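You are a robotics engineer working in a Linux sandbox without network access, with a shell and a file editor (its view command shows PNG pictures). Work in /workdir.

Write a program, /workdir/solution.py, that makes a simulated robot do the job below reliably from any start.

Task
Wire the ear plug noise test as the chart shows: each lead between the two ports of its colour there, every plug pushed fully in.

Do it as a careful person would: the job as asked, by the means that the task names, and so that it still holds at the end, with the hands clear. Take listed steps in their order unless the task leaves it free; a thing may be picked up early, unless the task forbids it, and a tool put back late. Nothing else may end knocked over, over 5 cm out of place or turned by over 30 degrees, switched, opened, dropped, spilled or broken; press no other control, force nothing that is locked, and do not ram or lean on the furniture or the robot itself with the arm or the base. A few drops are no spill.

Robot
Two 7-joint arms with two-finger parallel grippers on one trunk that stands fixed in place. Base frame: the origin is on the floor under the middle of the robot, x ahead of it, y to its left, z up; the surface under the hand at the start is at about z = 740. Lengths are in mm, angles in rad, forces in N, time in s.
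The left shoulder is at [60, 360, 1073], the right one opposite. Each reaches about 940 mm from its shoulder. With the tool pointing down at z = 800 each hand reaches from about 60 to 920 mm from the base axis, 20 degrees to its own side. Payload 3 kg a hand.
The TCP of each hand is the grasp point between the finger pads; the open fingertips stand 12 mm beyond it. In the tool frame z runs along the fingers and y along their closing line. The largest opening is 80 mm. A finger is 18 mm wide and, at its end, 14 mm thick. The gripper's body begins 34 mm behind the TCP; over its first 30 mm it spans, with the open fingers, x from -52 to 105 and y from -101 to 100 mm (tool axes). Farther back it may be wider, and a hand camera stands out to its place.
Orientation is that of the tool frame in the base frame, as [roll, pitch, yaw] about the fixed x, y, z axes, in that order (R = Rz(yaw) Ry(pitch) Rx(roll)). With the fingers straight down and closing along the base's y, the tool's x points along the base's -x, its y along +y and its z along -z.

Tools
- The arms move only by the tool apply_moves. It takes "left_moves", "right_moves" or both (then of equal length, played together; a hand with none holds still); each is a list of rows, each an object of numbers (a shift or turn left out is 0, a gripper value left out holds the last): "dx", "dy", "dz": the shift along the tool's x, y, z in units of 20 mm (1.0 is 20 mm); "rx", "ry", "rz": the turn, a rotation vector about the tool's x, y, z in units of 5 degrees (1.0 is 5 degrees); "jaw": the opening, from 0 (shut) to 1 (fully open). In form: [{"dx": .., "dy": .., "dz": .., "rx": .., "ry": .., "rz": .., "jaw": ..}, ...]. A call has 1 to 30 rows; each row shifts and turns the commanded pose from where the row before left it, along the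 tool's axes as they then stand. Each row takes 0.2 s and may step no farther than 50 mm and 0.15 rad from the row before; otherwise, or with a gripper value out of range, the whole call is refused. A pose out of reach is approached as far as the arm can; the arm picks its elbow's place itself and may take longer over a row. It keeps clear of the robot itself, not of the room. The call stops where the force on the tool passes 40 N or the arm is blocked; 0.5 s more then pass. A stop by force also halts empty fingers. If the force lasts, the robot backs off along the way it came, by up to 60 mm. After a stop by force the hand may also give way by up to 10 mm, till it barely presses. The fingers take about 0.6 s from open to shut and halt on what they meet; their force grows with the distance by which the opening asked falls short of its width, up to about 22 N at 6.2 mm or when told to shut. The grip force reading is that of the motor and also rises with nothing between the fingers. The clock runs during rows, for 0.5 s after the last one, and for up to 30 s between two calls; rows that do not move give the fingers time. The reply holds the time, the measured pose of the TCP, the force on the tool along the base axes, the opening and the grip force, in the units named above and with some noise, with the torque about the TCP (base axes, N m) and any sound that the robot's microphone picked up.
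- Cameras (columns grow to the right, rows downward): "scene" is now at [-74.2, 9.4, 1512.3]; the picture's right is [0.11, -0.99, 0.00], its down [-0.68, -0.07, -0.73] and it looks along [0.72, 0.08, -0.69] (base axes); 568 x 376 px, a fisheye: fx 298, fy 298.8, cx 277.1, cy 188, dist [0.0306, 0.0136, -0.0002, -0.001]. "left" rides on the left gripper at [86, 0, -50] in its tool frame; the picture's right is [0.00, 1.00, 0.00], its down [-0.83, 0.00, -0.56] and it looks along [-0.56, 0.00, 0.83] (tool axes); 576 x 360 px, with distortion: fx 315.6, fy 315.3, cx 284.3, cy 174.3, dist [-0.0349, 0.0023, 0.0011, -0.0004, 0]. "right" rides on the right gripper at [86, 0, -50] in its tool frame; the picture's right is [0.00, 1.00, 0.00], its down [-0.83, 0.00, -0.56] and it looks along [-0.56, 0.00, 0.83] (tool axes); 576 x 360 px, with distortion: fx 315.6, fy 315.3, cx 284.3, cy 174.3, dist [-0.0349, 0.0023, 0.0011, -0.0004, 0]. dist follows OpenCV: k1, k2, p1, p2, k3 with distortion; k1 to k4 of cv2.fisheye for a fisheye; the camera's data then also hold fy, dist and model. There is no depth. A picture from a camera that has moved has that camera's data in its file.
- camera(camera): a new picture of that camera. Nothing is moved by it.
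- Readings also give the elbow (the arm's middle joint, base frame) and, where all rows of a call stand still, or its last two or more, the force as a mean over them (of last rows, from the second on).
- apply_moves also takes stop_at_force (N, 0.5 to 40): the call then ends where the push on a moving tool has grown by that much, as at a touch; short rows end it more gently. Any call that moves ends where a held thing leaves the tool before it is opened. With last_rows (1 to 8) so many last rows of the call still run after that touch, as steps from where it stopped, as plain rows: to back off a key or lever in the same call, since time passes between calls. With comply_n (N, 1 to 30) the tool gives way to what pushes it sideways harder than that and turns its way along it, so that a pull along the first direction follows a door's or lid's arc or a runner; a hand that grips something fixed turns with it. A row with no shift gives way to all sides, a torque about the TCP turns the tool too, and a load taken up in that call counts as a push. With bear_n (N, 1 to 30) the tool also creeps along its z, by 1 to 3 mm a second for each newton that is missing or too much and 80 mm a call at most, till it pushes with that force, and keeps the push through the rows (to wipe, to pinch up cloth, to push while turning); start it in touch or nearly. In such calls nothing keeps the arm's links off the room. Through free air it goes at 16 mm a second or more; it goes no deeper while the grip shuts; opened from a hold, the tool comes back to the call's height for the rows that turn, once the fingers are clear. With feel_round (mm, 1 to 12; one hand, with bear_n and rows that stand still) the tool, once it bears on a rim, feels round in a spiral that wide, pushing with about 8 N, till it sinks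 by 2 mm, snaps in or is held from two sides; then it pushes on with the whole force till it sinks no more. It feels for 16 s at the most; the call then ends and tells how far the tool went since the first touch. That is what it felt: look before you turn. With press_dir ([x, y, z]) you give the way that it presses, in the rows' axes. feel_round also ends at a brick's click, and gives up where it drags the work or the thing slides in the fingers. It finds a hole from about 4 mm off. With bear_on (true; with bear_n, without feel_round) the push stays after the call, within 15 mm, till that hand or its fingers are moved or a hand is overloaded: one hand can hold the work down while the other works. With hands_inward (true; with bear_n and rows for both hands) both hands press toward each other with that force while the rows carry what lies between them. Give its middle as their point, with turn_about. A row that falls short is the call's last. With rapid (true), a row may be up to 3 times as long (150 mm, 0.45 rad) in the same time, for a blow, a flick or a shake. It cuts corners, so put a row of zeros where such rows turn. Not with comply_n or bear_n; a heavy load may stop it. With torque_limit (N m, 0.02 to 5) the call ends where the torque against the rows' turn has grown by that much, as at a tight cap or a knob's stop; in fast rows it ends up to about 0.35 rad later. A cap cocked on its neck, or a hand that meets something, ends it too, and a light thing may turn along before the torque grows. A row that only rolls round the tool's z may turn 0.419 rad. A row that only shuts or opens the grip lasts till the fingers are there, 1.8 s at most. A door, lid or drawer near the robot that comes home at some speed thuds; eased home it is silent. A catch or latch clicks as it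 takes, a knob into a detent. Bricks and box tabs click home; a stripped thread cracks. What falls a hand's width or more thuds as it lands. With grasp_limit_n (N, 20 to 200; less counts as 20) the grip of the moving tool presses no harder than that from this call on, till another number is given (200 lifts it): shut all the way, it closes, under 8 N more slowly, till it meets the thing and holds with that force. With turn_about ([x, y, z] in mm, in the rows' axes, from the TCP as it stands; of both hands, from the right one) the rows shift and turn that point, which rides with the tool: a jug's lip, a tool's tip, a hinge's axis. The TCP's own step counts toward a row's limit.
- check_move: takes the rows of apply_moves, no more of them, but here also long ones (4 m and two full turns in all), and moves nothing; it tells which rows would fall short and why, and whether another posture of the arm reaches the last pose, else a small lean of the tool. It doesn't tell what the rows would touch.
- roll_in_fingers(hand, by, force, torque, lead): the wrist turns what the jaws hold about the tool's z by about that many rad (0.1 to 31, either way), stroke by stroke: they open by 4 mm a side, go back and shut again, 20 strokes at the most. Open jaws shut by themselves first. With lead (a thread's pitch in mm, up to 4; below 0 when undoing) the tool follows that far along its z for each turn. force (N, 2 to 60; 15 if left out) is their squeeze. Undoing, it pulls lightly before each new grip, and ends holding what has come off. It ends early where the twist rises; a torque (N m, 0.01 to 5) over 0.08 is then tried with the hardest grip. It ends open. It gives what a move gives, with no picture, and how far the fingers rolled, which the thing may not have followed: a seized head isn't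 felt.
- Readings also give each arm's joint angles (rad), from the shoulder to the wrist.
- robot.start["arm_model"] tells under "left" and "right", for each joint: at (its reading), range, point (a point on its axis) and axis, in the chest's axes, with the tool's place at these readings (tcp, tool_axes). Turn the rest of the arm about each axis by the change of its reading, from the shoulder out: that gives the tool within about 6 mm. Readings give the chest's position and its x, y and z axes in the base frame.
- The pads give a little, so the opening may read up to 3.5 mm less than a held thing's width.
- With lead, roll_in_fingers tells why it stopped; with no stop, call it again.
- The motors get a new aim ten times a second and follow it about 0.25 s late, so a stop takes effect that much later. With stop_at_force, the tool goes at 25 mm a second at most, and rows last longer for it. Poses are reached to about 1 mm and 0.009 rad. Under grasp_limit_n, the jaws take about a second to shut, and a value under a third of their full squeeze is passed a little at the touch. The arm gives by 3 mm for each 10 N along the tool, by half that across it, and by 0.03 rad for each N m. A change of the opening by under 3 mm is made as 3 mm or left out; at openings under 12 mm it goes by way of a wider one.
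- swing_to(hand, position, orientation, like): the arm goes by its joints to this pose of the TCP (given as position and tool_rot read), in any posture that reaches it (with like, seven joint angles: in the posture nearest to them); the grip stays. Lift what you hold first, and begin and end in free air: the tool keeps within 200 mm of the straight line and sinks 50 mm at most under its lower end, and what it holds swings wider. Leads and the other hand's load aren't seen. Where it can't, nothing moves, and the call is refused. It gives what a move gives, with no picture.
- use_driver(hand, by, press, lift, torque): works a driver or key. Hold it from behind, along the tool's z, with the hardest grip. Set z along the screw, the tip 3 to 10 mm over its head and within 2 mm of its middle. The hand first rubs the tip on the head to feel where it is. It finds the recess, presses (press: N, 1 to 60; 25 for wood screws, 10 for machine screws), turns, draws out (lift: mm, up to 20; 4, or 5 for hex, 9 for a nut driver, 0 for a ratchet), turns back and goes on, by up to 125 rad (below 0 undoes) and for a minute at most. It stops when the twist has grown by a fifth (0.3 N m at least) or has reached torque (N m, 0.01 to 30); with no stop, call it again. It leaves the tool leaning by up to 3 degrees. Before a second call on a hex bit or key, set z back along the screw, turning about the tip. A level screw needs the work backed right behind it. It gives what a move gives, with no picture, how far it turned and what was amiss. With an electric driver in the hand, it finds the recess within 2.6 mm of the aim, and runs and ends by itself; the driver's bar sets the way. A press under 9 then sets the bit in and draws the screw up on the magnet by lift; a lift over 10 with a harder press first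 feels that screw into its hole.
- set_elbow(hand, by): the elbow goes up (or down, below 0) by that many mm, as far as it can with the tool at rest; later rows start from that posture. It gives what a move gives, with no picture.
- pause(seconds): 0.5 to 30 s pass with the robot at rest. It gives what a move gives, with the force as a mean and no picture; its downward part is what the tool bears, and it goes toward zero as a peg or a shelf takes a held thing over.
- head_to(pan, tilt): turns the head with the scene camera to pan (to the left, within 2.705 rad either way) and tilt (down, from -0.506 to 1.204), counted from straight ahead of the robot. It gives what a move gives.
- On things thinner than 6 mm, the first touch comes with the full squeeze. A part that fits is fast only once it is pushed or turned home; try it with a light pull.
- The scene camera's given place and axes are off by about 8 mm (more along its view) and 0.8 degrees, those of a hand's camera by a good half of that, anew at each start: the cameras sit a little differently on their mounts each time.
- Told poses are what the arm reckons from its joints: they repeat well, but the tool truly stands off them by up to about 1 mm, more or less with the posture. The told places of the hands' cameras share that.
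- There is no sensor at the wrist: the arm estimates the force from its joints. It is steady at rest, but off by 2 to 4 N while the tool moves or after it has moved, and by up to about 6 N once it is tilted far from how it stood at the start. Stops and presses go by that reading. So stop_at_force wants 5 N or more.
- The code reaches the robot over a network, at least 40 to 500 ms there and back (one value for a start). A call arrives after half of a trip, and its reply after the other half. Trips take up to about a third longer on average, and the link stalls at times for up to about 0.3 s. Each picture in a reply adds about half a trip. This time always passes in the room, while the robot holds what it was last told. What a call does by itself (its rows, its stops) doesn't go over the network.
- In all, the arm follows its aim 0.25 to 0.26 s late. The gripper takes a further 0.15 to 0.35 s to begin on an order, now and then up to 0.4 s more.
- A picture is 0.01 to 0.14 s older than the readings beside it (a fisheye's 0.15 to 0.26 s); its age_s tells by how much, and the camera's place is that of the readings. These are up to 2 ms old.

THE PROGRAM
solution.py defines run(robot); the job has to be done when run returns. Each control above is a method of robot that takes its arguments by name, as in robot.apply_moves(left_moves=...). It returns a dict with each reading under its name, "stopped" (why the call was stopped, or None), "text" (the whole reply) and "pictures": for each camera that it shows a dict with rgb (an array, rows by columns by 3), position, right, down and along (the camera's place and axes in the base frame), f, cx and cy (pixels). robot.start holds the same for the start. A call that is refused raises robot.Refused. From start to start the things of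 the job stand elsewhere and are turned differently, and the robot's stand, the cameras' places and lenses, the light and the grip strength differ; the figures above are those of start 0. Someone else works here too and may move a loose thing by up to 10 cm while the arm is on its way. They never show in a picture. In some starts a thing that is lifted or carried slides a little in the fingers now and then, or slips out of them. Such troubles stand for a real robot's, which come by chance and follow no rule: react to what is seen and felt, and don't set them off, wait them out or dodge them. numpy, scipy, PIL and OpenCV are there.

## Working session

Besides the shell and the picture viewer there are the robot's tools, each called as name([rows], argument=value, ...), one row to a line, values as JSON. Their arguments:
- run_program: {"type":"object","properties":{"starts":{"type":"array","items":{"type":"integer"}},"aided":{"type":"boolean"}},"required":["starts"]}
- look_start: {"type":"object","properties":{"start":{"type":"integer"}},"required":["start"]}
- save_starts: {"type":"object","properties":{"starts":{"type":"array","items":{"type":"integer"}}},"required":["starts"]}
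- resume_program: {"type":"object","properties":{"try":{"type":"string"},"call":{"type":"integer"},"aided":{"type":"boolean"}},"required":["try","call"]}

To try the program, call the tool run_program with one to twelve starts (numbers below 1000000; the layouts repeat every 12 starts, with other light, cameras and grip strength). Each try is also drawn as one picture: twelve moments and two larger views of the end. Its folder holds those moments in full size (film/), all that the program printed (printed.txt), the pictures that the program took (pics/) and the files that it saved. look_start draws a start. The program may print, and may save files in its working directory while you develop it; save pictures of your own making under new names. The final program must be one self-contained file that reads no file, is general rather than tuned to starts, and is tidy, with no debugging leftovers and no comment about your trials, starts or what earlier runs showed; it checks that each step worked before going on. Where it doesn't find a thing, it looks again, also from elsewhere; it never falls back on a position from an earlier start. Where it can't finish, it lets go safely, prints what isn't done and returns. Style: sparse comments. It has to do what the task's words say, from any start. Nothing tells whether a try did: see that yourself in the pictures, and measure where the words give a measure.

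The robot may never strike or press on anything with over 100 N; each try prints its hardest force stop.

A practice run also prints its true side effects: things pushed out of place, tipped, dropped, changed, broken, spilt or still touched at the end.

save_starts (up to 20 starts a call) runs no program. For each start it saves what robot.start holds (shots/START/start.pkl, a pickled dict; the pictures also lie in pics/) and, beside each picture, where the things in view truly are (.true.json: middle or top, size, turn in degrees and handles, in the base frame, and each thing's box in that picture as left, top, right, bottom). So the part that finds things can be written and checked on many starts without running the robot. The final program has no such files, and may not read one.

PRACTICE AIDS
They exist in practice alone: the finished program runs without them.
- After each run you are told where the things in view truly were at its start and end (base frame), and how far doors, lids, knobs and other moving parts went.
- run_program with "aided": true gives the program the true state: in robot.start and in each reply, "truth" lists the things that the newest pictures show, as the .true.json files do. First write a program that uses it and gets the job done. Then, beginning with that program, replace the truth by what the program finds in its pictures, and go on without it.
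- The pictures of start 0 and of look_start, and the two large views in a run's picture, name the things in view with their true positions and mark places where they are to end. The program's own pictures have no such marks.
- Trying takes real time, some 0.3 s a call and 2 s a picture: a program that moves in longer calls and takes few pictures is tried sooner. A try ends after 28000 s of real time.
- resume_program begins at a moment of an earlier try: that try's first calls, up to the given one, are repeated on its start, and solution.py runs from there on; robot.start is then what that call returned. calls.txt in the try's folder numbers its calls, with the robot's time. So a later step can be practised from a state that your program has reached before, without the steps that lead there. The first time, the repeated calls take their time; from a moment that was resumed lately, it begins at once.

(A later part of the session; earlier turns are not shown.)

```bash
cd /workdir && cat src/i_job.py
```

```text
ROUNDS = 40
MOST_SLIDE = 42.0


class Job:
    def __init__(self, robot):
        self.robot, self.hand = robot, Hand(robot, "left")
        self.mount = np.zeros(6)
        self.bench = self.table = self.limits = None
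        self.failures, self.presses, self.tried = Counter(), Counter(), defaultdict(list)
        self.order, self.lost = [], None

    def picture(self, camera="left"):
        pic = self.robot.camera(camera=camera)["pictures"][camera]
        self.shots = getattr(self, 'shots', 0) + 1; log('  picture', self.shots, camera, quiet=True)  #DBG
        pic['n'] = self.shots  #DBG
        return View(pic, self.mount if camera == "left" else np.zeros(6))

    def clear_way(self, *poses):
        shares = np.linspace(0, 1, 12)
        for a, b in zip(poses, poses[1:]):
            degs = wrist_turn(a.deg) + shares * (wrist_turn(b.deg) - wrist_turn(a.deg))
            places = a.place + np.outer(shares, b.place - a.place)
            if clearance(self.bench, places, degs, a.tilt + shares * (b.tilt - a.tilt), 80).min() < 25:
                return False
        return True

    def pass_to(self, goal, opening=None):
        """Takes the empty hand to a pose, over the devices if the straight way isn't clear."""
        here, way = self.hand.pose, []
        if here.place[2] < TABLE + 100:
            here = shifted(here, UP * (TABLE + 100 - here.place[2]))
            self.hand.go(here)
        if not self.clear_way(here, goal):
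            way = [p._replace(place=at_height(p.place, max(p.place[2], TABLE + 200))) for p in (here, goal)]
        self.hand.go(*way, goal, opening=opening)

    def free_air(self, pose):
        place = self.bench.point(self.bench.left(pose.place), max(self.bench.out(pose.place), 165), TABLE + 230)
        return Pose(place, pose.deg, min(pose.tilt, 20.0))

    def swing_over(self, goal, rolled=False):
        """Takes the empty hand up into free air and from there to a pose in a fresh posture."""
        hand = self.hand
        if hand.place[2] < TABLE + 200:
            up = hand.pose._replace(place=at_height(hand.place, max(hand.place[2], TABLE + 115)))
            with suppress(Setback):
                hand.go(up, self.free_air(up))
        if not (hand.place[2] > TABLE + 135 and hand.swing(goal, rolled)):
            self.pass_to(goal)

    def travel(self, goal, opening=None):
        try:
            self.pass_to(goal, opening)
        except Setback:
            log('  STALL in travel')  #DBG
            self.swing_over(self.free_air(goal))
            self.pass_to(goal, opening)

    def look(self, pose, opening=None):
        self.travel(pose, opening)
        return self.picture()

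    def find_leads(self):
        Hand(self.robot, "right").go(Pose(np.array([220.0, -380.0, TABLE + 440]), 0.0, 0.0))
        self.hand.go(Pose(np.array([400.0, 380.0, TABLE + 410]), 0.0, 0.0))
        for pan, tilt in ((0.2, 0.8), (0.0, 0.9), (0.5, 0.8), (-0.4, 0.8)):
            self.robot.head_to(pan=pan, tilt=tilt)
            self.robot.pause(seconds=0.5)
            layout = rough_layout(self.picture("scene"))
            if layout:
                self.bench = Bench(layout[0] + 100 * heading(layout[1]), layout[1])
                return
        raise Setback("the leads were not found")

    def overview(self, out=170, shift=0):
        """Three pictures from above the leads."""
        bench, views, lefts = self.bench, [], np.array([-220, 0, 220]) + shift
        for left in lefts[::-1] if bench.left(self.hand.place) > 0 else lefts:
            self.swing_over(Pose(bench.point(left, out, TABLE + 280), bench.deg, -12.0))
            views.append(self.picture())
        return views

    def rings(self, view, least):
        found = find_rings(view, self.bench.middle, self.bench.deg, 440, 130, TABLE + SOCKET_HEIGHT)
        return [(view, pixel) for pixel, likeness, score in found if likeness > 0.8 and score > least]

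    def find_row(self):
        """Lays the row's line through the sockets seen from above; gives the pictures."""
        for out in (165, 215, 115):
            views = self.overview(out)
            places = sighted([s for view in views for s in self.rings(view, 0.45)])
            if len(places) >= 4:
                self.bench.middle = self.bench.point(0, np.median(self.bench.out(places)), TABLE)
                return views
        raise Setback("the devices were not found")

    def look_into(self, left, deg, back, z):
        return self.look(Pose(self.bench.point(left, 0, TABLE + z) - back * heading(deg), deg, 25.0), 80)

    def find_sockets(self, views):
        """Places the devices; the same sightings tell how the camera sits on the hand."""
        bench, count = self.bench, len(self.bench.sockets)
        close, sightings = [], [s for view in views for s in self.rings(view, 0.72)]
        for swing, back, z in ((20, 125, 125), (-12, 150, 150), (5, 110, 110)):
            for i, left in enumerate(np.linspace(285, -285, 6) * np.sign(bench.left(self.hand.place))):
                with suppress(Setback):
                    close.append(self.look_into(left, bench.deg + swing * (-1) ** i, back, z))
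                    sightings = self.rings(close[-1], 0.72) + sightings
            level(sightings, self.mount)
            for _ in range(3):
                groups = sorted(gather(sightings), key=lambda g: -len(g[0]))[:count]
                groups.sort(key=lambda g: -bench.left(g[1]))
                places = adjust(groups, self.mount) if len(groups) > 5 else []
            log('sockets', [len(g[0]) for g in groups], 'mount', self.mount.round(5).tolist())  #DBG
            if len(places) == count and self.place_devices(dict(zip(bench.sockets, places)), close):
                return bench.align()
        raise Setback("not all sockets were found")

    def find_again(self, device):
        """Looks round the place of a device that was moved for its free sockets."""
        bench, views = self.bench, []
        free = [s for s in device.sockets if not s.filled]
        known = [s.place for s in bench.sockets if s.device is not device]
        for side, swing in ((0, 0), (-70, 20), (70, -20), (-130, 0), (130, 0), (0, 30), (0, -30)):
            views.append(self.look_into(bench.left(device.face) + side, bench.deg + swing, 165, 165))
            groups = [g for g in gather([s for view in views for s in self.rings(view, 0.65)])
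                      if np.linalg.norm(np.subtract(known, g[1]), axis=1).min() > 15
                      and np.linalg.norm(g[1] - device.face) < device.width / 2 + 110]
            if len(views) > 2 and len(groups) == len(free):
                places = adjust(sorted(groups, key=lambda g: -bench.left(g[1])))
                if self.place_devices(dict(zip(free, places)), views):
                    return
        raise Setback(f"the {device.name} was not found again")

    def place_devices(self, places, views):
        poses = {}
        for device in {s.device for s in places}:
            sockets = [s for s in device.sockets if s in places]
            found, offsets = np.array([places[s] for s in sockets]), np.array([s.offset for s in sockets], float)
            if len(sockets) > 1:
                deg = bearing(found[0] - found[-1]) - 90
            else:
                middle = found[0] - offsets[0] * heading(self.bench.deg + 90)
                deg = face_bearing(views, middle, device.width, self.bench.deg)
            faces = found - np.outer(offsets, heading(deg + 90))
            if np.abs(faces - faces.mean(0)).max() > 2.5 or abs(faces[0, 2] - TABLE - SOCKET_HEIGHT) > 3:
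                return False
            poses[device] = faces.mean(0), deg
        for device, pose in poses.items():
            device.face, device.deg = pose
            log(' ', device.name, device.face, '%.1f' % device.deg)  #DBG
        return True

    def find_colours(self):
        for left, z, tilt in ((-20, 270, 52.0), (60, 290, 48.0), (-90, 290, 48.0), (0, 330, 42.0)):
            colours = read_chart(self.look(Pose(self.bench.point(left, 130, TABLE + z), self.bench.deg, tilt), 80), self.bench)
            if colours:
                for socket, colour in zip(self.bench.sockets, colours):
                    socket.colour = colour
                return
        raise Setback("the chart could not be read")

    def back_up(self, device):
        """Slides a device against the rail behind the row, so that it can't give way to a plug.

        The fingertips push by turns at its outermost free sockets until it stands firm twice in a row."""
        hand, bench, inward = self.hand, self.bench, heading(self.bench.deg)
        free = [s for s in device.sockets if not s.filled]
        ends = sorted({free[0], free[-1]}, key=lambda s: -bench.out(s.place))
        touches = [Pose(at_height(s.place - 15 * inward, TABLE + 49), bench.deg, 45.0) for s in ends]
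        depths, firm, away = np.zeros(len(ends)), 0, 70 * UP - 45 * inward
        self.swing_over(shifted(touches[0], 170 * UP - 110 * inward), rolled=bench.left(device.face) < 0)
        self.travel(shifted(touches[0], away), 22)
        for stroke in range(12):
            i, back = stroke % len(ends), depths.min() - 11
            start = shifted(touches[i], back * inward)
            hand.go(shifted(start, 12 * UP), start, step=30)
            hand.feel((min(depths[i] + 20, MOST_SLIDE) - back) * inward, 21 + 5 * firm, step=1.5)
            depth = (hand.place - touches[i].place) @ inward
            log('  push back', ends[i].name, 'by %.1f' % depth, bool(hand.reply['stopped']))  #DBG
            firm, depths[i] = (firm + 1) * (depth < depths[i] + 2), depth
            hand.go(shifted(start, 12 * UP), step=20)
            if firm == 2:
                break
        hand.go(shifted(hand.pose, away))

    def prepare(self):
        self.find_leads()
        self.find_sockets(self.find_row())
        self.find_colours()
        for device in sorted(self.bench.devices, key=lambda d: -d.height):
            with suppress(Setback):
                self.back_up(device)
        self.find_sockets(self.find_row())

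    def survey(self, **where):
        bench, views = self.bench, self.overview(**where)
        self.inspect(views)
        self.table = TableMap(bench, views)
        if self.limits is None and self.table.plugs:
            self.limits = self.table.limits()
            log('limits', self.limits)  #DBG

    def sight(self, view, socket):
        """How far from its known place a picture shows an empty socket, or None if it shows none there."""
        deg = socket.device.deg
        for pixel, likeness, _ in find_rings(view, socket.place, deg, 14, 22, socket.place[2]):
            off = view.on_plane(pixel, socket.place, heading(deg))[0] - socket.place
            log('  ring off left %.2f up %.2f like %.2f score %.2f' % (off @ heading(deg + 90), off[2], likeness, _))  #DBG
            if likeness > 0.75 and np.linalg.norm(off) < 4:
                return off
        return None

    def inspect(self, views):
        """Checks that the plugs that were put in are still there, and how deep."""
        for socket in [s for s in self.bench.sockets if s.filled]:
            fits = [fit_seated(v, socket) for v in views if v.shows(socket.out(BODY), 15)]
            (off, score), empty = max(fits, key=lambda f: f[1], default=(np.zeros(3), 0)), False
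            log('  inspect', socket.name, off, '%.2f' % score)  #DBG
            for side in (40, -40):
                if score < 0.42 or off[0] > 0.5:
                    with suppress(Setback):
                        above = socket.out(75) - side * heading(socket.device.deg + 90) + 135 * UP
                        view = self.look(Pose(above, socket.device.deg, 0.0))
                        (off, score), empty = fit_seated(view, socket), empty or self.sight(view, socket) is not None
                        log('  inspect closer', socket.name, off, '%.2f' % score, empty)  #DBG
            if empty or score < 0.3 and not socket.home:
                socket.filled = socket.home = False
            elif score > 0.3:
                socket.home, socket.plug_off = socket.home and off[0] < 1.2, off

    def socket_for(self, plug):
        """The socket on the plug's own side, unless the other one spares dragging the lead's far end."""
        free, mate = [s for s in self.bench.pair(plug.colour) if not s.filled], self.table.mate(plug)
        if not mate:
            return min(free, key=lambda s: np.linalg.norm(s.place - plug.middle))
        own = free[int(self.bench.left(plug.middle) < self.bench.left(mate.middle))]
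        return min(free, key=lambda s: strain(s, mate) + np.linalg.norm(s.place - own.place) / 75)

    def plan(self, plug):
        """A grip on the plug, or else a pinch to move it to a better place, or None."""
        table, tried, earlier = self.table, self.tried[plug.colour], self.order[:self.order.index(plug.colour)]
        if earlier:
            return plan_fetch(table, table.with_arches(earlier), plug, self.limits, tried)
        pose = plan_grip(table, plug)
        if pose is not None and not self.hand.can_reach(pose):
            pose = None
        if pose is not None and not times_tried(pose.place, tried, 4):
            return pose
        return plan_fetch(table, table, plug, self.limits, tried) or pose

    def covers(self, colour):
        return sum(self.table.lies_on(top, colour) for top in {p.colour for p in self.table.plugs} - {colour})

    def turn(self, colour):
        """Leads are wired one at a time: those of the row's middle first, and of equals the innermost and uppermost.

        The row's first socket comes last, since the lead in it would cover the others' far plugs."""
        sockets, pair = self.bench.sockets, self.bench.pair(colour)
        free, at_end = [s for s in pair if not s.filled], sockets[0] in pair or sockets[-1] in pair
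        depth = self.bench.out(self.table.lead(colour)).mean() + 50 * self.covers(colour)
        return free == sockets[:1], len(free), at_end, [colour] != self.order[:1], depth

    def effort(self, plug, step):
        """Ranks the steps for a lead's two plugs: the one that is harder to get at goes first, before it is pushed about."""
        bench, socket, mate = self.bench, self.socket_for(plug), self.table.mate(plug)
        cost = self.failures[socket] + 12 * (socket is bench.sockets[0])
        if isinstance(step, Pinch):
            cost += step.cost / 4 + bench.out(plug.middle) / 50 - 4
        if mate and (isinstance(step, Pose) or step.regrip):
            cost += strain(socket, mate) + 6 * (bench.out(mate.middle) < 70)
        return cost

    def choose(self):
        """The plug to go on with and what to do with it; first come those that the next lead would shut in."""
        table = self.table
        log('options', [(p.colour[0], round(float(self.bench.left(p.middle))), round(float(self.bench.out(p.middle))), round(p.deg), int(self.covers(p.colour)), int(table.enclosed(p))) for p in table.plugs])  #DBG
< truncated lines 281-355 >
...ds) < bench.left(s.place) < max(ends) for s in bench.sockets)
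        least = (180 if passed else 125) + max(bench.out(d.face) for d in bench.devices)
        way = [p._replace(place=bench.point(bench.left(p.place), max(least, bench.out(p.place)), p.place[2])) for p in (start, goal)]
        fixed = anchor(bench, colour)
        if fixed is not None and passed > 2 and abs(ends[0] - bench.left(fixed)) > 130:
            wide = bench.left(fixed) + np.clip(ends[0] - bench.left(fixed), -130, 130)
            way.insert(1, start._replace(place=bench.point(wide, 310, start.place[2])))
        return [start, *way, goal]

    def take(self, width, colour):
        if not -3.6 < self.hand.grip(0) - width < 0.8:
            raise Setback(f"the {colour} lead is not in the fingers")

    def fetch(self, plug, pinch):
        """Lifts a plug and lays it where it can be gripped for its socket; the fingers end loose around it."""
        hand, bench, lay, overhang = self.hand, self.bench, pinch.lay, max(pinch.overhang, 0)
        d = lay.deg + 180 * (not pinch.forward); q = lay.place + (pinch.overhang + 25) * heading(d); log('  lay', plug.colour, 'at (%.0f, %.0f, %.0f)' % (bench.left(q), bench.out(q), wrap(d)), 'regrip' * bool(pinch.regrip))  #DBG
        log('  pinch', bench.left(pinch.pose.place).round(), bench.out(pinch.pose.place).round(), 'deg %.0f tilt %d open %.0f over %d fwd %s cost %.1f' % (pinch.pose[1:] + pinch[2:6]))  #DBG
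        self.reach_down(pinch.pose, pinch.opening)
        self.take(pinch.width, plug.colour)
        if pinch.regrip:
            lay = lay._replace(place=at_height(lay.place, pinch.pose.place[2] + 1.5))
        hanging = overhang + RELIEF + BODY + self.socket_for(plug).kind.pin
        height = min(35 + hanging * (0.45 + overhang / 250), 150)
        if anchor(bench, plug.colour) is not None:
            height = min(height, 0.6 * (CABLE_LENGTH - overhang - 65))
        ahead = heading(lay.deg + 180 * (not pinch.forward)) * (0.45 * overhang + 10)
        way = self.lane(shifted(hand.pose, height * UP), shifted(lay, ahead + height * UP), plug.colour)
        try:
            self.carry(way + [shifted(lay, 0.25 * ahead + 22 * UP)], plug.colour, CABLE_LENGTH - overhang - 55)
        except Setback:
            self.lower()
            raise
        self.picture()  #DBG
        hand.feel(lay.place - hand.pose.place, 8, step=5)
        hand.grip(pinch.width + 10)

    def regrip(self, pose):
        """Leans the loose fingers into the grip for a socket, with the plug lying between them."""
        hand = self.hand
        hand.go(shifted(pose, 3 * UP), step=4)
        hand.feel(-5.5 * UP, 6, step=1)
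        log('  regrip: off', hand.place - pose.place); self.picture()  #DBG
        if hand.place[2] > pose.place[2] + 2.6:
            raise Setback("the fingers met something above the table")

    def lower(self):
        """Brings what the fingers hold down to the table where they are."""
        hand = self.hand
        low = next((z for z in np.arange(TABLE + 21, hand.place[2], 5)
                    if clearance(self.bench, at_height(hand.place, z), *hand.pose[1:], 30) > 4), hand.place[2])
        if low < hand.place[2] - 3:
            hand.feel((low - hand.place[2]) * UP, 8, step=5)

    def put_down(self, plug, pose):
        """Lays a held plug on the table, on a free spot if there is one."""
        lay, cost = plan_lay(self.table, plug, -TAIL, True, GRIP_TILT, self.limits, [])
        pose = lay if cost < 6 else pose
        back = shifted(self.hand.pose, -30 * heading(self.hand.pose.deg) * (self.bench.out(self.hand.place) < 100))
        with suppress(Setback):
            self.carry([back] + self.lane(shifted(back, 30 * UP), shifted(pose, 70 * UP), plug.colour), plug.colour)
        self.lower()

    @staticmethod
    def holding_pose(socket, proud, shift=0.0, pitch=0.0):
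        """The hand's pose with a plug in its usual grip that stands `proud` mm short of its seat."""
        drop = fingertip_drop(GRIP_TILT) - socket.kind.radius
        return Pose(socket.out(GRIP_BACK + proud) + drop * UP + shift, socket.device.deg, GRIP_TILT + pitch)

    def aim_at(self, socket):
        """Looks at the socket past the held plug; gives the shift and pitch that make up for how the plug is held."""
        hand, deg, radius = self.hand, socket.device.deg, socket.kind.radius
        inward, left = heading(deg), heading(deg + 90)
        for side in (0, 16, -16):
            hand.go(self.holding_pose(socket, 80, 30 * UP + side * left), step=15)
            view = self.picture()
            usual = hand.place - (BODY - GRIP_BACK) * inward - (fingertip_drop(GRIP_TILT) - radius) * UP
            rear, score = fit_held(view, socket.colour, usual, deg, radius)
            slip = np.array([inward, left, UP]) @ (rear - usual) - 0.4 * UP
            log('  held', slip, '%.2f' % score)  #DBG
            if score < 0.35 or abs(slip[0]) > 7 or not -3.5 < slip[2] < 6.5:
                raise Setback(f"the {socket.colour} plug has slipped in the fingers")
            off = self.sight(view, socket)
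            if off is not None:
                # A rear end that sits high was lifted by its cable while the nose lay on the table.
                return off - slip[1] * left - slip[2] * UP, np.degrees(max(slip[2], 0) / BODY)
        self.lost = socket.device
        raise Setback(f"the {socket.name} socket is not where it was")

    def find_hole(self, socket, shift, pitch):
        """Feels for the hole with the pin, a little higher or lower each time, and ends in line with it."""
        hand, pin, snaps = self.hand, socket.kind.pin, self.hand.snaps
        inward, left = heading(socket.device.deg), heading(socket.device.deg + 90)
        hand.go(self.holding_pose(socket, pin + 14, shift, pitch), step=15)
        for side, lift in ((0, 0), (0, 2), (0, -2), (0, 4), (0, -4), (2, 0), (-2, 0), (0, -6), (0, 6)):
            aside = side * left + lift * UP
            mouth = self.holding_pose(socket, pin, shift + aside, pitch)
            hand.settle(shifted(mouth, -5 * inward))
            touched = hand.feel(13 * inward, 6, step=1)
            depth = (hand.place - mouth.place) @ inward
            log('  poke', side, lift, 'depth %.1f side %.1f up %.1f' % (depth, (hand.place - mouth.place) @ left, (hand.place - mouth.place)[2]))  #DBG
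            if touched and depth < 6 and hand.snaps == snaps:
                hand.feel(7 * inward, 9, step=1)
                touched = (hand.place - mouth.place) @ inward < depth + 1.8
                log('  again depth %.1f' % ((hand.place - mouth.place) @ inward), touched, 'F', np.array([inward, left, UP]) @ hand.read('contact_force'))  #DBG
            if not touched or depth >= 6 or hand.snaps > snaps:
                if aside.any() and hand.snaps == snaps:
                    hand.feel(2 * inward - aside, 12, step=1)
                return
            hand.go(shifted(mouth, -5 * inward))
        raise Setback(f"the {socket.colour} plug missed the {socket.name} socket")

    def push_home(self, socket, snaps):
        """Pushes a plug that has entered its socket until one more snap is heard or it stands firm, then lets go of it."""
        hand, inward = self.hand, heading(self.hand.pose.deg)
        seat = hand.place + ((self.holding_pose(socket, 0).place - hand.place) @ inward) * inward
        for extra in (4, 7, 11, 16, 24, 32, 40):
            stray = hand.place - seat - ((hand.place - seat) @ inward) * inward
            if hand.snaps > snaps or hand.feel(((seat - hand.pose.place) @ inward + extra) * inward - stray, 28, step=5):
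                break
            log('  push', np.array([inward, heading(socket.device.deg + 90), UP]) @ (hand.place - seat), hand.reply.get('heard'), 'F', np.array([inward, heading(socket.device.deg + 90), UP]) @ hand.read('contact_force'))  #DBG
        # A plug that is pressed a second time may have been home already, and then makes no sound.
        socket.home, socket.filled = hand.snaps > snaps or socket.filled, True
        slid = (hand.place - seat) @ inward - 4
        log('  pushed', socket.name, 'snap' * (hand.snaps > snaps), 'slid %.1f' % slid)  #DBG
        socket.device.face = socket.device.face + max(slid, 0) * inward
        if slid > 2 and not all(s.filled for s in socket.device.sockets):
            self.lost = socket.device
        hand.stay()
        hand.feel(-1.0 * inward, 26)
        hand.grip(grip_opening(socket.kind) + 4)
        hand.go(shifted(hand.pose, 28 * UP - 18 * inward), shifted(hand.pose, 70 * UP - 45 * inward), step=15)
        self.picture()  #DBG

    def plug_in(self, plug, socket, pose, back):
        """Takes the plug between the fingers to its socket, first drawing it `back` so many mm."""
        hand = self.hand
        log('  grip', plug.colour, self.bench.left(pose.place).round(), self.bench.out(pose.place).round(), '%.0f' % pose.deg, '->', socket.name, 'back', back)  #DBG
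        self.take(2 * socket.kind.radius, plug.colour)
        snaps = hand.snaps
        try:
            free = shifted(hand.pose, 6 * UP - back * heading(pose.deg))
            way = self.lane(shifted(free, 74 * UP), self.holding_pose(socket, 80, 45 * UP), plug.colour)
            self.carry([free] + way, plug.colour)
            self.find_hole(socket, *self.aim_at(socket))
        except Setback as e:  #DBG
            log('  trouble with plug in hand:', e); self.picture()  #DBG
            if hand.opening > 1:  #DBG
                self.put_down(plug, pose)  #DBG
            raise  #DBG
        except Setback:
            if hand.opening > 1:
                self.put_down(plug, pose)
            raise
        self.push_home(socket, snaps)

    def press_in(self, socket):
        """Takes a fresh grip on a plug that stands out, and pushes it home and its device against the rail."""
        (proud, side, turn), deg = socket.plug_off, socket.device.deg
        pose = self.holding_pose(socket, proud + 2.5, side * heading(deg + 90))._replace(deg=deg + turn)
        inward = heading(pose.deg)
        self.travel(shifted(pose, 70 * UP - 45 * inward), grip_opening(socket.kind) + 4)
        self.hand.settle(shifted(pose, 28 * UP - 18 * inward))
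        if self.hand.feel(18 * inward - 28 * UP, 8, step=3):
            raise Setback(f"the fingers met something at the {socket.name} socket")
        self.take(2 * socket.kind.radius, socket.colour)
        self.push_home(socket, self.hand.snaps)

    def let_go(self):
        """Opens the fingers a little, lifts them off whatever they were at, and opens them wide to shed any cable."""
        hand = self.hand
        if hand.opening < 15:
            hand.grip(hand.opening + 10)
        back = -heading(self.bench.deg) * np.clip(70 - self.bench.out(hand.place), 0, 40)
        hand.go(shifted(hand.pose, 0.15 * back + 25 * UP), shifted(hand.pose, back + 55 * UP), step=15)
        hand.grip(80)

    def move(self, plug, step):
        socket = self.socket_for(plug)
        if isinstance(step, Pose):
            self.tried[plug.colour].append(step.place)
            self.reach_down(step, grip_opening(socket.kind))
            self.plug_in(plug, socket, step, draw_back(self.table, plug, step.place))
            return
        self.tried[plug.colour].append(step.pose.place)
        self.failures[socket] += 1
        self.fetch(plug, step)
        if step.regrip:
            self.regrip(step.regrip)
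            self.plug_in(plug, socket, step.regrip, 0)
        else:
            self.let_go()

    def step(self):
        """Does the next thing that the pictures call for; tells whether there was any."""
        for socket in self.bench.sockets:
            if socket.filled and not socket.home and self.presses[socket] < 5:
                self.presses[socket] += 1
                self.press_in(socket)
                return True
        choice = self.choose()
        if choice is None:
            return False
        socket = self.socket_for(choice[0])
        try:
            self.move(*self.look_closer(*choice))
        except Setback:
            self.failures[socket] += 3
            raise
        return True

    def recover(self, device):
        """Finds a device that has moved, and sets it against the rail again if it came forward."""
        before = [self.bench.out(s.place) for s in device.sockets]
        self.find_again(device)
        if np.max([self.bench.out(s.place) for s in device.sockets] - np.array(before)) > 3:
            self.back_up(device)
            self.find_again(device)

    def work(self):
        self.prepare()
        elsewhere, idle = ({}, {"out": 215, "shift": 60}, {"out": 120, "shift": -60}), 0
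        for _ in range(ROUNDS):
            try:
                if self.lost:
                    device, self.lost = self.lost, None
                    self.recover(device)
                self.survey(**elsewhere[idle])
                dump(self, 'survey')  #DBG
                if all(s.home for s in self.bench.sockets):
                    return
                idle = 0 if self.step() else idle + 1
                if idle == len(elsewhere):
                    return
            except Setback as trouble:
                print("Setback:", trouble)
                log('SETBACK', trouble); self.picture()  #DBG
                with suppress(Setback):
                    self.let_go()
        self.swing_over(self.free_air(self.hand.pose))


def run(robot):
    job = Job(robot)
    try:
        job.work()
    except Setback as trouble:
        print("Gave up:", trouble)
    missing = [s.name for s in job.bench.sockets if not s.home] if job.bench else ["any socket"]
    print("Not done: no plug is seated in " + ", ".join(missing) if missing else "All eight plugs are seated.")
def dump(job, tag, M=None):  #DBG
    M = M or job.table; im = np.zeros(M.points.shape, np.float32)  #DBG
    for i, v in enumerate(M.sources): im[M.source == i] = v.sample(v.rgb, M.points[M.source == i])  #DBG
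    im[M.gap_aloft == 0] = 200  #DBG
    im = np.ascontiguousarray(np.clip(im, 0, 255).astype(np.uint8)); I = lambda p: tuple(int(round(x)) for x in M.cell(p))  #DBG
    for p in M.plugs:  #DBG
        cv2.arrowedLine(im, I(p.middle), I(p.middle + 50 * heading(p.deg)), (255, 255, 255), 1)  #DBG
        for q in p.cable[::3]: cv2.circle(im, I(q), 1, (255, 255, 255), -1)  #DBG
    job.dumps = getattr(job, 'dumps', 0) + 1; name = 'map%02d_%s' % (job.dumps, tag); cv2.putText(im, name, (90, 30), 0, 0.7, (255, 0, 255), 2)  #DBG
    cv2.imwrite(name + '.jpg', im[:340, 80:1000, ::-1]); log('MAP', name, 'clock', job.hand.reply['clock'])  #DBG
    import pickle; b = job.bench; pickle.dump(dict(middle=b.middle, deg=b.deg, devices=[(d.face, d.deg) for d in b.devices], sockets=[(s.colour, s.filled, s.home) for s in b.sockets], views=[v.pic['n'] for v in M.sources], limits=job.limits, tried=dict(job.tried), order=job.order, mount=job.mount), open(name + '.pkl', 'wb'))  #DBG
```

```bash
cd /workdir && sed -n 278,360p src/i_job.py
```

```text
        """The plug to go on with and what to do with it; first come those that the next lead would shut in."""
        table = self.table
        log('options', [(p.colour[0], round(float(self.bench.left(p.middle))), round(float(self.bench.out(p.middle))), round(p.deg), int(self.covers(p.colour)), int(table.enclosed(p))) for p in table.plugs])  #DBG
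        self.order = sorted({p.colour for p in table.plugs}, key=self.turn)
        for colour in list(self.order):
            options = [(p, self.plan(p)) for p in table.plugs if p.colour == colour]
            options = [option for option in options if option[1] is not None]
            if options:
                best, later = min(options, key=lambda option: self.effort(*option)), table.with_arches([colour])
                fetching = isinstance(best[1], Pinch) and not best[1].regrip
                for plug in sorted(table.plugs, key=lambda p: self.covers(p.colour)):
                    waits = plug.colour == colour or fetching and table.lies_on(colour, plug.colour)
                    if not waits and len(self.tried[plug.colour]) < 5 and shut_in(table, later, plug):
                        step = self.plan(plug)
                        if step is not None:
                            return plug, step
                return best
            self.order.append(self.order.pop(0))
        return None

    def look_closer(self, plug, step):
        """Looks down on the plug and on where the fingers are to go; gives the plug and the step for it anew."""
        pose = step.pose if isinstance(step, Pinch) else step
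        spot = (plug.middle + 2 * pose.place) / 3
        for height in range(110, 260, 15):
            above = Pose(at_height(spot + (80 - 0.55 * height) * heading(pose.deg), TABLE + height), pose.deg, 10.0)
            if clearance(self.bench, *above, 80) > 25:
                break
        close = TableMap(self.bench, self.table.views, self.look(above, 80))
        dump(self, 'close', close)  #DBG
        near = [p for p in close.plugs if p.colour == plug.colour and p.score
                and np.linalg.norm(p.middle - plug.middle) < (12 if plug.score else 60)]
        if near:
            self.table, plug = close, near[0]
        # A plug that is half hidden or lies askew can still be moved by its cable.
        fresh = self.plan(plug if near else plug._replace(score=0))
        if fresh is None or not near and close.at(close.gaps[plug.colour], fresh.pose.place) > 3:
            self.tried[plug.colour].append(pose.place)
            raise Setback(f"the {plug.colour} lead can't be taken where it was meant to be")
        return plug, fresh

    def reach_down(self, pose, opening):
        """Brings the open fingers down to a pose, feeling for the table and for what lies on it."""
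        hand = self.hand
        height = next((h for h in range(45, 200, 15) if clearance(self.bench, pose.place + h * UP, *pose[1:], 80) > 25), 200)
        self.travel(shifted(pose, max(height, 90) * UP), opening)
        hand.go(shifted(pose, height * UP))
        if not hand.feel((22 - height) * UP, 9, step=10):
            hand.settle(shifted(pose, 20 * UP))
            hand.feel(-22.5 * UP, 6, step=3, ease=9.6)
        log('  down: off', hand.place - pose.place)  #DBG
        if hand.place[2] > pose.place[2] + 2.6:
            raise Setback("the fingers met something above the table")
        if pose.place[2] > TABLE + fingertip_drop(pose.tilt) + 1:
            hand.settle(pose._replace(place=at_height(pose.place, max(pose.place[2], hand.place[2] + 0.5))))

    def carry(self, way, colour, slack=CABLE_LENGTH - 65):
        """Follows poses with a lead in hand, cutting corners that its plugged end would not allow."""
        fixed, last, poses = anchor(self.bench, colour), self.hand.pose, []
        for pose in way:
            parts = int(np.linalg.norm(pose.place - last.place) / 25) + 1
            for f in np.arange(1, parts + 1) / parts:
                place = last.place + f * (pose.place - last.place)
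                if fixed is not None:
                    tether = max(slack, np.linalg.norm(self.hand.place - fixed))
                    flat = at_height(place - fixed, 0)
                    allowed = np.sqrt(max(tether**2 - (place[2] - fixed[2]) ** 2, 1))
                    place = place - flat * max(0, 1 - allowed / (np.linalg.norm(flat) + 1e-6))
                poses.append(Pose(place, wrist_turn(last.deg) + f * (wrist_turn(pose.deg) - wrist_turn(last.deg)),
                                  last.tilt + f * (pose.tilt - last.tilt)))
            last = pose
        self.hand.tow(poses + way[-1:])

    def lane(self, start, goal, colour):
        """Poses from `start` to `goal` that keep off the faces and go round the leads already in place."""
        bench = self.bench
        ends = bench.left(start.place), bench.left(goal.place)
        passed = sum(s.filled and s.colour != colour and min(ends) < bench.left(s.place) < max(ends) for s in bench.sockets)
        least = (180 if passed else 125) + max(bench.out(d.face) for d in bench.devices)
        way = [p._replace(place=bench.point(bench.left(p.place), max(least, bench.out(p.place)), p.place[2])) for p in (start, goal)]
        fixed = anchor(bench, colour)
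        if fixed is not None and passed > 2 and abs(ends[0] - bench.left(fixed)) > 130:
            wide = bench.left(fixed) + np.clip(ends[0] - bench.left(fixed), -130, 130)
```

```bash
cd /workdir && cat src/h_plan.py src/g_hand.py
```

```text
GRIP_TILT = 31.0
GRIP_BACK = 27.0
TAIL = BODY + RELIEF - GRIP_BACK
OVER_CABLE = 2 * CABLE_RADIUS + 0.4

# A hold for moving a plug to a better place; `overhang` counts from the end of its relief, below 0 on the body.
# If there is a `regrip`, the fingers change to that grip where they lay the plug.
Pinch = namedtuple("Pinch", "pose width opening overhang forward cost lay regrip", defaults=[None, None])


def grip_opening(kind):
    return 2 * kind.radius + 7


def patch(places, degs, ahead, half):
    """Points that cover a rectangle on the table round each place; `ahead` is its range along the bearing."""
    xs, ys = np.meshgrid(np.linspace(*ahead, int((ahead[1] - ahead[0]) / 5) + 2), np.linspace(-half, half, int(half / 2.5) + 2))
    return (np.asarray(places)[..., None, :] + xs.reshape(-1, 1) * heading(degs)[..., None, :]
            + ys.reshape(-1, 1) * heading(np.add(degs, 90))[..., None, :])


def under_fingers(places, degs, ahead, opening):
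    side = heading(np.add(degs, 90)) * (opening / 2 + 7)
    return np.concatenate([patch(places + side, degs, ahead, 7), patch(places - side, degs, ahead, 7)], -2)


def times_tried(spots, tried, radius):
    return sum(np.linalg.norm((spots - place)[..., :2], axis=-1) < radius for place in tried)


def draw_back(table, plug, place):
    """How far a plug held at `place` must go backward to be out from under other cables."""
    ahead = np.arange(0, GRIP_BACK + table.bench.pair(plug.colour)[0].kind.pin + 4, 2.0)
    crossed = table.at(table.gap(plug.colour), place + np.outer(ahead, heading(plug.deg))) < 1.5
    return ahead[-1] - ahead[crossed].min() + 4 if crossed.any() else 0.0


def plan_grip(table, plug):
    """The pose in which the fingers take a plug ready for its socket, or None if something is in the way."""
    kind = table.bench.pair(plug.colour)[0].kind
    opening = grip_opening(kind)
    place = at_height(plug.middle - (GRIP_BACK - BODY / 2) * heading(plug.deg), TABLE + fingertip_drop(GRIP_TILT))
    way = place - np.outer([0, draw_back(table, plug, place)], heading(plug.deg))
    others, other_plugs = table.gap(plug.colour), table.gap_to_plugs(plug)
    flanks = [patch(place + s * (kind.radius + 3) * heading(plug.deg + 90), plug.deg, (0, GRIP_BACK - 3), 0) for s in (-1, 1)]
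    clear = (plug.score and not table.enclosed(plug) and within_reach(place, plug.deg, GRIP_TILT)
             and clearance(table.bench, way, plug.deg, GRIP_TILT, opening).min() > 4
             and table.at(others, patch(place, plug.deg, (-6, 9), opening / 2 + 14)).min() > 0.5
             and max(table.at(others, flank).min() for flank in flanks) > 1.5
             and table.at(table.gap(), under_fingers(place, plug.deg, (-6, 9), opening + 3)).min() > 0
             and table.at(table.gap_aloft, patch(place, plug.deg, (-8, 14), opening / 2 + 14)).min() > 1
             and table.at(other_plugs, patch(place, plug.deg, (-12, 16), opening / 2 + 16)).min() > 0.5
             and table.at(other_plugs, patch(place, plug.deg, (-122, -90), 15)).min() > 2)
    return Pose(place, plug.deg, GRIP_TILT) if clear else None


def plan_pinch(table, plug, on_body, forward, tried):
    """The best way to take a lead by its cable, or by its plug with fingers that may close above other cables.

    A skewed pinch keeps the wide gripper off the devices."""
    others, anything, enclosed = table.gap(plug.colour), table.gap(), table.enclosed(plug)
    if on_body:
        if enclosed or not plug.score:
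            return None
        width, overhangs = 2 * table.bench.pair(plug.colour)[0].kind.radius, np.arange(-35.0, -13, 3)
        spots = plug.middle - np.outer(overhangs + RELIEF + BODY / 2, heading(plug.deg))
        toward, postures = np.full(len(spots), plug.deg), product((0, 15, -15, 30, -30), (0, 24))
        crossed = table.at(others, patch(spots, toward, (-11, 11), 1.5)).min(1) < 1
        aloft = table.at(table.gap_aloft, patch(spots, toward, (-9, 9), width / 2 + 18)).min(1)
        in_way = table.gap_to_plugs(plug)
        extra = np.abs(overhangs + 20) / 25 + 4 * np.clip(1 - aloft / 4, 0, 1) + np.where(crossed, np.inf, 0)
    else:
        index = np.arange(enclosed + 3, min(len(plug.cable) - 2, 62))
        if not len(index):
            return None
        width, overhangs, spots = 2 * CABLE_RADIUS, 4.0 * index, plug.cable[index]
        chords = plug.cable[index - 2] - plug.cable[index + 2]
        toward = np.degrees(np.arctan2(chords[:, 1], chords[:, 0]))
        postures = product((0, 25, -25, 45, -45, 58, -58, 69, -69), (8, 16, 24))
        in_way = np.minimum(others, table.gap_to_plugs())
        extra = 0.3 + overhangs / 36 + (np.maximum(overhangs - 80, 0) / 50) ** 2
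    extra = extra + 1.5 * times_tried(spots, tried, 14)
    best = None
    for skew, tilt in postures:
        opening = min((width + 18 * np.sin(np.radians(abs(skew))) + (7 if on_body else 10.6)) / np.cos(np.radians(skew)), 80)
        places = spots + np.outer(TABLE + fingertip_drop(tilt) - spots[:, 2], UP)
        degs = toward + skew + (0 if forward else 180)
        room = clearance(table.bench, places, degs, tilt, opening)
        landing = table.at(anything, under_fingers(places, degs, (-8, 8), opening + 3 * on_body)).min(1)
        swept = patch(places, degs, (-9, 9), opening / 2 + 14)
        free = table.at(in_way, swept).min(1)
        blocked = (room < 4) | (free < 1) | ~within_reach(places, degs, tilt)
        if on_body:
            landing = np.where((landing < 0.7) | (table.at(others, swept).min(1) < 1), 0, 4)
            places[landing == 0, 2] += OVER_CABLE
        cost = (extra + (skew / (30 if on_body else 55)) ** 2 + tilt / 100 + np.clip(1 - room / 12, 0, 1)
                + np.clip(1 - landing / 4, 0, 1) + np.clip(1 - free / 5, 0, 1))
        cost[blocked | (landing < 0.7) & (tilt > 0)] = np.inf
        i = cost.argmin()
        if np.isfinite(cost[i]) and (best is None or cost[i] < best.cost):
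            best = Pinch(Pose(places[i], degs[i], tilt), width, opening, overhangs[i], forward, cost[i])
    return best


def anchor(bench, colour):
    """Where the cable leaves the end that is plugged in, if one is."""
    return next((s.out(BODY + RELIEF + 25) for s in bench.pair(colour) if s.filled), None)


def strain(socket, mate):
    """How much a lead's loose end, `mate`, is pulled or pushed about when the other goes into this socket."""
    return abs(np.linalg.norm(socket.out(65) - mate.middle) - 350) / 50


def far_end(table, plug):
    """Where the other end of a plug's lead lies, and how much lead there is up to it."""
    fixed, mate = anchor(table.bench, plug.colour), table.mate(plug)
    if fixed is not None:
        return fixed, CABLE_LENGTH + TAIL - 25
    if mate:
        return mate.middle, CABLE_LENGTH + TAIL + 25
    return plug.cable[-1], 4.0 * len(plug.cable) + TAIL


def plan_lay(table, plug, overhang, forward, tilt, limits, tried):
    """The pose for letting go of a lead, held `overhang` behind its plug, so that the plug lies free; and its cost.

    A springy cable bows outward between its ends, so each spot has one bearing at which the plug stays."""
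    bench, kind = table.bench, table.bench.pair(plug.colour)[0].kind
    (low, high), (root, length), loose = limits, far_end(table, plug), anchor(bench, plug.colour) is None
    spots = lattice(bench.point(0, 0, TABLE + fingertip_drop(GRIP_TILT)), heading(bench.deg + 90), np.arange(low[0], high[0], 6),
                    -heading(bench.deg), np.arange(56, high[1], 4)).reshape(-1, 3)
    span = np.linalg.norm((spots - root)[:, :2], axis=1)
    along = np.degrees(np.arctan2(spots[:, 1] - root[1], spots[:, 0] - root[0]))
    side, bow = np.sign(wrap(bench.deg - along)), 2 * np.sqrt(np.clip(1 - span / length, 0, 1))
    degs = along + side * np.degrees(bow)
    bulge = bench.out((spots + root) / 2 + (0.28 * length * bow)[:, None] * heading(along - 90 * side))
    ends, tips = spots - (TAIL + overhang) * heading(degs), spots + (GRIP_BACK + kind.pin) * heading(degs)
    turns = degs + (0 if forward else 180)
    margin = np.min([np.minimum(bench.left(p) - low[0], high[1] - bench.out(p)) for p in (ends, tips)], 0)
    keep = within_reach(spots, degs, GRIP_TILT) & within_reach(ends, turns, 0) & (bench.distance(tips) > 16)
    keep &= (margin > 0) & (span > 120) & (span < length + (100 if loose else -25))
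    if not keep.any():
        return None, np.inf
    others, plugs = table.gap(plug.colour), table.gap_to_plugs(plug)

    def crowding(image, ahead, half, wanted):
        return np.clip(1 - table.at(image, patch(spots[keep], degs[keep], ahead, half)).min(1) / wanted, 0, 1)

    cost = (np.linalg.norm(spots - plug.middle, axis=1) / 200 + 2.5 * np.clip(1 - margin / 40, 0, 1) ** 1.5
            + np.clip(bulge - high[1] - 25, 0, None) / 40 + np.clip(span - length, 0, None) / 50
            + 2 * times_tried(spots, tried, 25)
            + (np.clip(330 - span, 0, None) / 40 if loose else np.clip(250 - span, 0, None) / 60))
    cost[~keep] = np.inf
    cost[keep] += (4 * crowding(others, (-6, 9), kind.radius + 18, 12) + 2 * crowding(others, (9, GRIP_BACK), 5, 8)
                   + 0.3 * crowding(others, (GRIP_BACK, GRIP_BACK + kind.pin), 0, 8)
                   + 3 * crowding(plugs, (-TAIL - overhang - 50, GRIP_BACK + kind.pin), 0, 30)
                   + 5 * crowding(plugs, (-122, -90), 0, 42)
                   + 4 * crowding(table.gap_aloft, (-60, GRIP_BACK + kind.pin), 0, 20)
                   + 5 * crowding(table.gap_to_loops(plug.colour), (-150, GRIP_BACK), 0, 45))
    best = np.argsort(cost)[:2000]
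    room = np.minimum(*(clearance(bench, spots[best], degs[best] + off, GRIP_TILT, 22) for off in (-15, 15)))
    cost = cost[best] + 3 * np.clip(1 - room / 15, 0, 2)
    cost[clearance(bench, ends[best], turns[best], tilt, 25) < 10] = np.inf
    i = best[cost.argmin()]
    return Pose(at_height(ends[i], TABLE + fingertip_drop(tilt) + 6), turns[i], tilt), cost.min()


def pinches(table, plug, tried):
    options = (plan_pinch(table, plug, on_body, forward, tried) for on_body, forward in product((True, False), repeat=2))
    return [pinch for pinch in options if pinch is not None]


def plan_regrip(table, plug, pinch):
    """The grip for its socket that a plug allows once it is laid from a pinch on its body, or None."""
    middle = pinch.lay.place + (pinch.overhang + RELIEF + BODY / 2) * heading(pinch.lay.deg)
    laid = plug._replace(middle=middle, deg=pinch.lay.deg, cable=middle[None])
    return plan_grip(table.without(plug.colour), laid) if pinch.overhang < 0 and pinch.forward else None


def plan_fetch(table, later, plug, limits, tried):
    """The best pinch of a plug's lead, with the place to lay it so that it is free in the map `later`; or None."""
    options = []
    for pinch in pinches(table, plug, tried):
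        if all(pinch.cost < o.cost - 0.5 for o in options):
            tilt = pinch.pose.tilt if pinch.overhang < 0 else 8
            lay, cost = plan_lay(later, plug, pinch.overhang, pinch.forward, tilt, limits, tried)
            if np.isfinite(cost):
                pinch = pinch._replace(lay=lay, cost=pinch.cost + cost)
                regrip = plan_regrip(table, plug, pinch) if later is table else None
                options.append(pinch._replace(regrip=regrip, cost=pinch.cost - 1.5 * bool(regrip)))
    return min(options, key=lambda o: o.cost, default=None)


def shut_in(table, later, plug):
    """Whether a plug is much harder to get at in the map `later` than it is now."""
    out = table.bench.out(plug.middle)
    if out < 175 and later.at(later.gap_to_loops(plug.colour), plug.middle) < 30:
        return True
    if out > 150 or plan_grip(later, plug) is not None:
        return False
    now, then = (min((pinch.cost for pinch in pinches(t, plug, [])), default=np.inf) for t in (table, later))
    log('  shut in?', plug.colour, table.bench.left(plug.middle).round(), '%.1f %.1f' % (now, then))  #DBG
    return then > max(now + 1, 3)


Pose = namedtuple("Pose", "place deg tilt")

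SHOULDER = np.array([60.0, 360.0, 1073.0])
WRIST_RANGE = (-195.0, 88.0)


def wrist_turn(deg):
    """The same bearing, counted so that the wrist never turns through its stop."""
    return wrap(deg - np.mean(WRIST_RANGE)) + np.mean(WRIST_RANGE)


def within_reach(places, degs, tilts):
    wrists = places - 215 * tool(degs, tilts)[..., 2]
    degs = wrist_turn(degs)
    return (degs > WRIST_RANGE[0]) & (degs < WRIST_RANGE[1]) & (np.linalg.norm(wrists - SHOULDER, axis=-1) < 790)


def shifted(pose, by):
    return pose._replace(place=pose.place + by)


def fingertip_drop(tilt):
    return 12 * np.cos(np.radians(tilt)) + 9 * np.abs(np.sin(np.radians(tilt)))


def hand_outline(opening):
    """Points on the gripper, its side box, its camera and the wrist, in tool axes."""
    def spread(sections, ys):
        return [(x, y, z) for x, z in sections for y in ys]

    half = opening / 2
    ring = np.radians(np.arange(0, 360, 20))
    return np.array(spread([(-20, -34), (-10, -34), (0, -34), (10, -34), (20, -34), (-30, -70), (30, -70), (-30, -100)],
                           np.linspace(-101, 101, 25))
                    + spread([(-52, -41), (-36, -41), (-52, -63), (-52, -85)], np.linspace(-20, 20, 5))
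                    + spread([(93, -48), (105, -67), (72, -62), (87, -82), (55, -90)], (-15, 0, 15))
                    + spread([(-9, 12), (9, 12), (-10, -3), (10, -3)], (-half - 15, -half, half, half + 15))
                    + spread([(-11, -18), (11, -18)], (-half - 26, -half - 13, -half, half, half + 13, half + 26))
                    + [(45 * np.cos(a), 45 * np.sin(a), z) for a in ring for z in (-112, -140, -170)])


def clearance(bench, places, degs, tilts, opening):
    """The gap between the hand at each of these poses and the devices with their plugs."""
    points = np.asarray(places)[..., None, :] + hand_outline(opening) @ np.swapaxes(tool(degs, tilts), -1, -2)
    return bench.distance(points).min(-1)


class Hand:
    def __init__(self, robot, side):
        self.robot, self.side, self.reply = robot, side, robot.start
        self.aim = self.place, self.axes
        self.pose = Pose(self.place, bearing(np.cross(self.axes[:, 1], UP)), 0.0)
        self.snaps = 0

    def read(self, name):
        return np.array(self.reply[f"{self.side}_{name}"], float)

    @property
    def place(self):
        return self.read("position")

    @property
    def axes(self):
        return Rotation.from_euler("xyz", self.read("tool_rot")).as_matrix()

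    @property
    def opening(self):
        return float(self.read("opening"))

    def rows(self, poses, step, turn=0.14):
        (place, axes), last, rows = self.aim, self.pose._replace(place=self.aim[0]), []
        for pose in poses:
            sweep = wrist_turn(pose.deg) - wrist_turn(last.deg)
            parts = int(np.ceil(max(np.linalg.norm(pose.place - last.place) / step,
                                    np.radians(np.hypot(sweep, pose.tilt - last.tilt)) / turn, 1)))
            for f in np.arange(1, parts + 1) / parts:
                shift = last.place + f * (pose.place - last.place) - place
                goal = tool(last.deg + f * sweep, last.tilt + f * (pose.tilt - last.tilt))
                spin = Rotation.from_matrix(axes.T @ goal).as_rotvec()
                pieces = int(np.linalg.norm(spin) / (turn + 0.005)) + 1
                for _ in range(pieces):
                    numbers = np.concatenate([axes.T @ shift / 20, np.degrees(spin) / 5]) / pieces
                    rows.append(dict(zip(("dx", "dy", "dz", "rx", "ry", "rz"), numbers.tolist())))
                    place, axes = place + shift / pieces, axes @ Rotation.from_rotvec(spin / pieces).as_matrix()
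            last = pose
        return rows

    def play(self, rows, **options):
        for i in range(0, len(rows), 30):
            self.reply = self.robot.apply_moves(**{f"{self.side}_moves": rows[i:i + 30]}, **options)
            log('   play', len(rows), options, self.place, 'F', self.read('contact_force'), 'op', self.opening, 'q', self.read('joint angles'), self.reply.get('heard', ''), str(self.reply['stopped'] or '').replace('the force on the tool changed by as much as was asked','TOUCH')[:260], quiet=True)  #DBG
            self.snaps += "snap" in str(self.reply.get("heard"))
            if self.reply["stopped"]:
                return False
        return True

    def can_reach(self, pose):
        rows = self.rows([pose], 150, 0.4)
        return "fall short" not in self.robot.check_move(**{f"{self.side}_moves": rows})["text"]

    def go(self, *poses, opening=None, step=45):
        """Moves through free air; raises Setback if the hand doesn't get there."""
        for _ in range(3):
            rows = self.rows(poses, step)
            if opening is not None:
                rows[0]["jaw"] = opening / 80
            arrived = self.play(rows)
            self.pose, poses = poses[-1], poses[-1:]
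            self.aim = self.pose.place, tool(self.pose.deg, self.pose.tilt)
            turned_off = Rotation.from_matrix(self.axes.T @ self.aim[1]).magnitude()
            if arrived and np.linalg.norm(self.place - self.pose.place) < 2.2 and turned_off < 0.02:
                return
            self.aim = self.place, self.axes
            if not arrived:
                break
        self.stay()
        raise Setback("the hand did not get to where it was sent")

    def stay(self):
        """Takes the measured pose as the one to go on from."""
        deg = bearing(np.cross(self.axes[:, 1], UP))
        self.aim = self.place, self.axes
        self.pose = Pose(self.place, deg, np.degrees(np.arctan2(self.axes[:, 2] @ heading(deg), -self.axes[2, 2])))

    def tow(self, poses):
        """Moves slowly with a lead in hand; if that pulls twice at the same spot, backs off and raises Setback."""
        way, done, last_stop = [self.pose, *poses], 0, np.full(3, np.inf)
        while not self.play(self.rows(way[done + 1:] or way[-1:], 26), stop_at_force=9):
            self.stay()
            done += int(np.argmin([np.linalg.norm(pose.place - self.place) for pose in way[done:]]))
            if self.opening < 0.5:
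                raise Setback("the lead slipped out of the fingers")
            if np.linalg.norm(self.place - last_stop) < 20:
                self.go(way[max(done - 2, 0)], step=12)
                raise Setback("the lead is caught on something")
            last_stop = self.place
        self.pose, self.aim = way[-1], (way[-1].place, tool(way[-1].deg, way[-1].tilt))
        if np.linalg.norm(self.place - self.pose.place) > 2.2:
            self.stay()
            self.go(way[-1], step=20)

    def swing(self, pose, rolled=False):
        """Goes to a pose by the joints and tells whether the arm could.

        It ends with the elbow up, or else `rolled` over, in which posture the fingers can point farther ahead."""
        azimuth, axes = np.radians(bearing(pose.place - SHOULDER)), tool(pose.deg, pose.tilt)
        like = [-azimuth, 0.1, 0.0, 2.0, 0.0, 1.3, np.radians(wrist_turn(pose.deg)) - azimuth]
        if rolled:
            like = [-azimuth - 1.2, 1.2, 1.1, 2.2, -2.4, 0.8, 1.3]
        try:
            self.reply = self.robot.swing_to(hand=self.side, position=pose.place.tolist(), like=like,
                                             orientation=Rotation.from_matrix(axes).as_euler("xyz").tolist())
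        except self.robot.Refused as e:
            log('   swing refused', e)  #DBG
            return False
        log('   swing', self.place - pose.place, np.degrees(Rotation.from_matrix(self.axes.T @ axes).as_rotvec()), 'q', self.read('joint angles'), self.reply['stopped'] or '')  #DBG
        if self.reply["stopped"]:
            self.stay()
            return False
        self.aim, self.pose = (pose.place, axes), pose
        return True

    def settle(self, pose):
        """Goes to a pose and takes out what the arm's own tracking leaves over."""
        self.go(pose, step=20)
        for _ in range(3):
            if np.linalg.norm(self.place - pose.place) > 0.5:
                self.aim = self.place, self.aim[1]
                self.go(pose)

    def feel(self, by, force, step=2.0, ease=0.0):
        """Moves straight, creeping over the last `ease` mm, until the push has grown by `force`; tells whether it did."""
        start, shares = self.aim[0], 1 - np.linspace(ease, 0, int(ease / 0.7) + 1) / np.linalg.norm(by)
        free = self.play(self.rows([self.pose._replace(place=start + f * by) for f in shares], step), stop_at_force=force)
        done = 1.0 if free else (self.place - start) @ by / (by @ by)
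        self.aim = start + done * by, self.aim[1]
        self.pose = self.pose._replace(place=self.aim[0])
        return not free

    def grip(self, opening):
        self.play([{"jaw": opening / 80}])
        return self.opening
```

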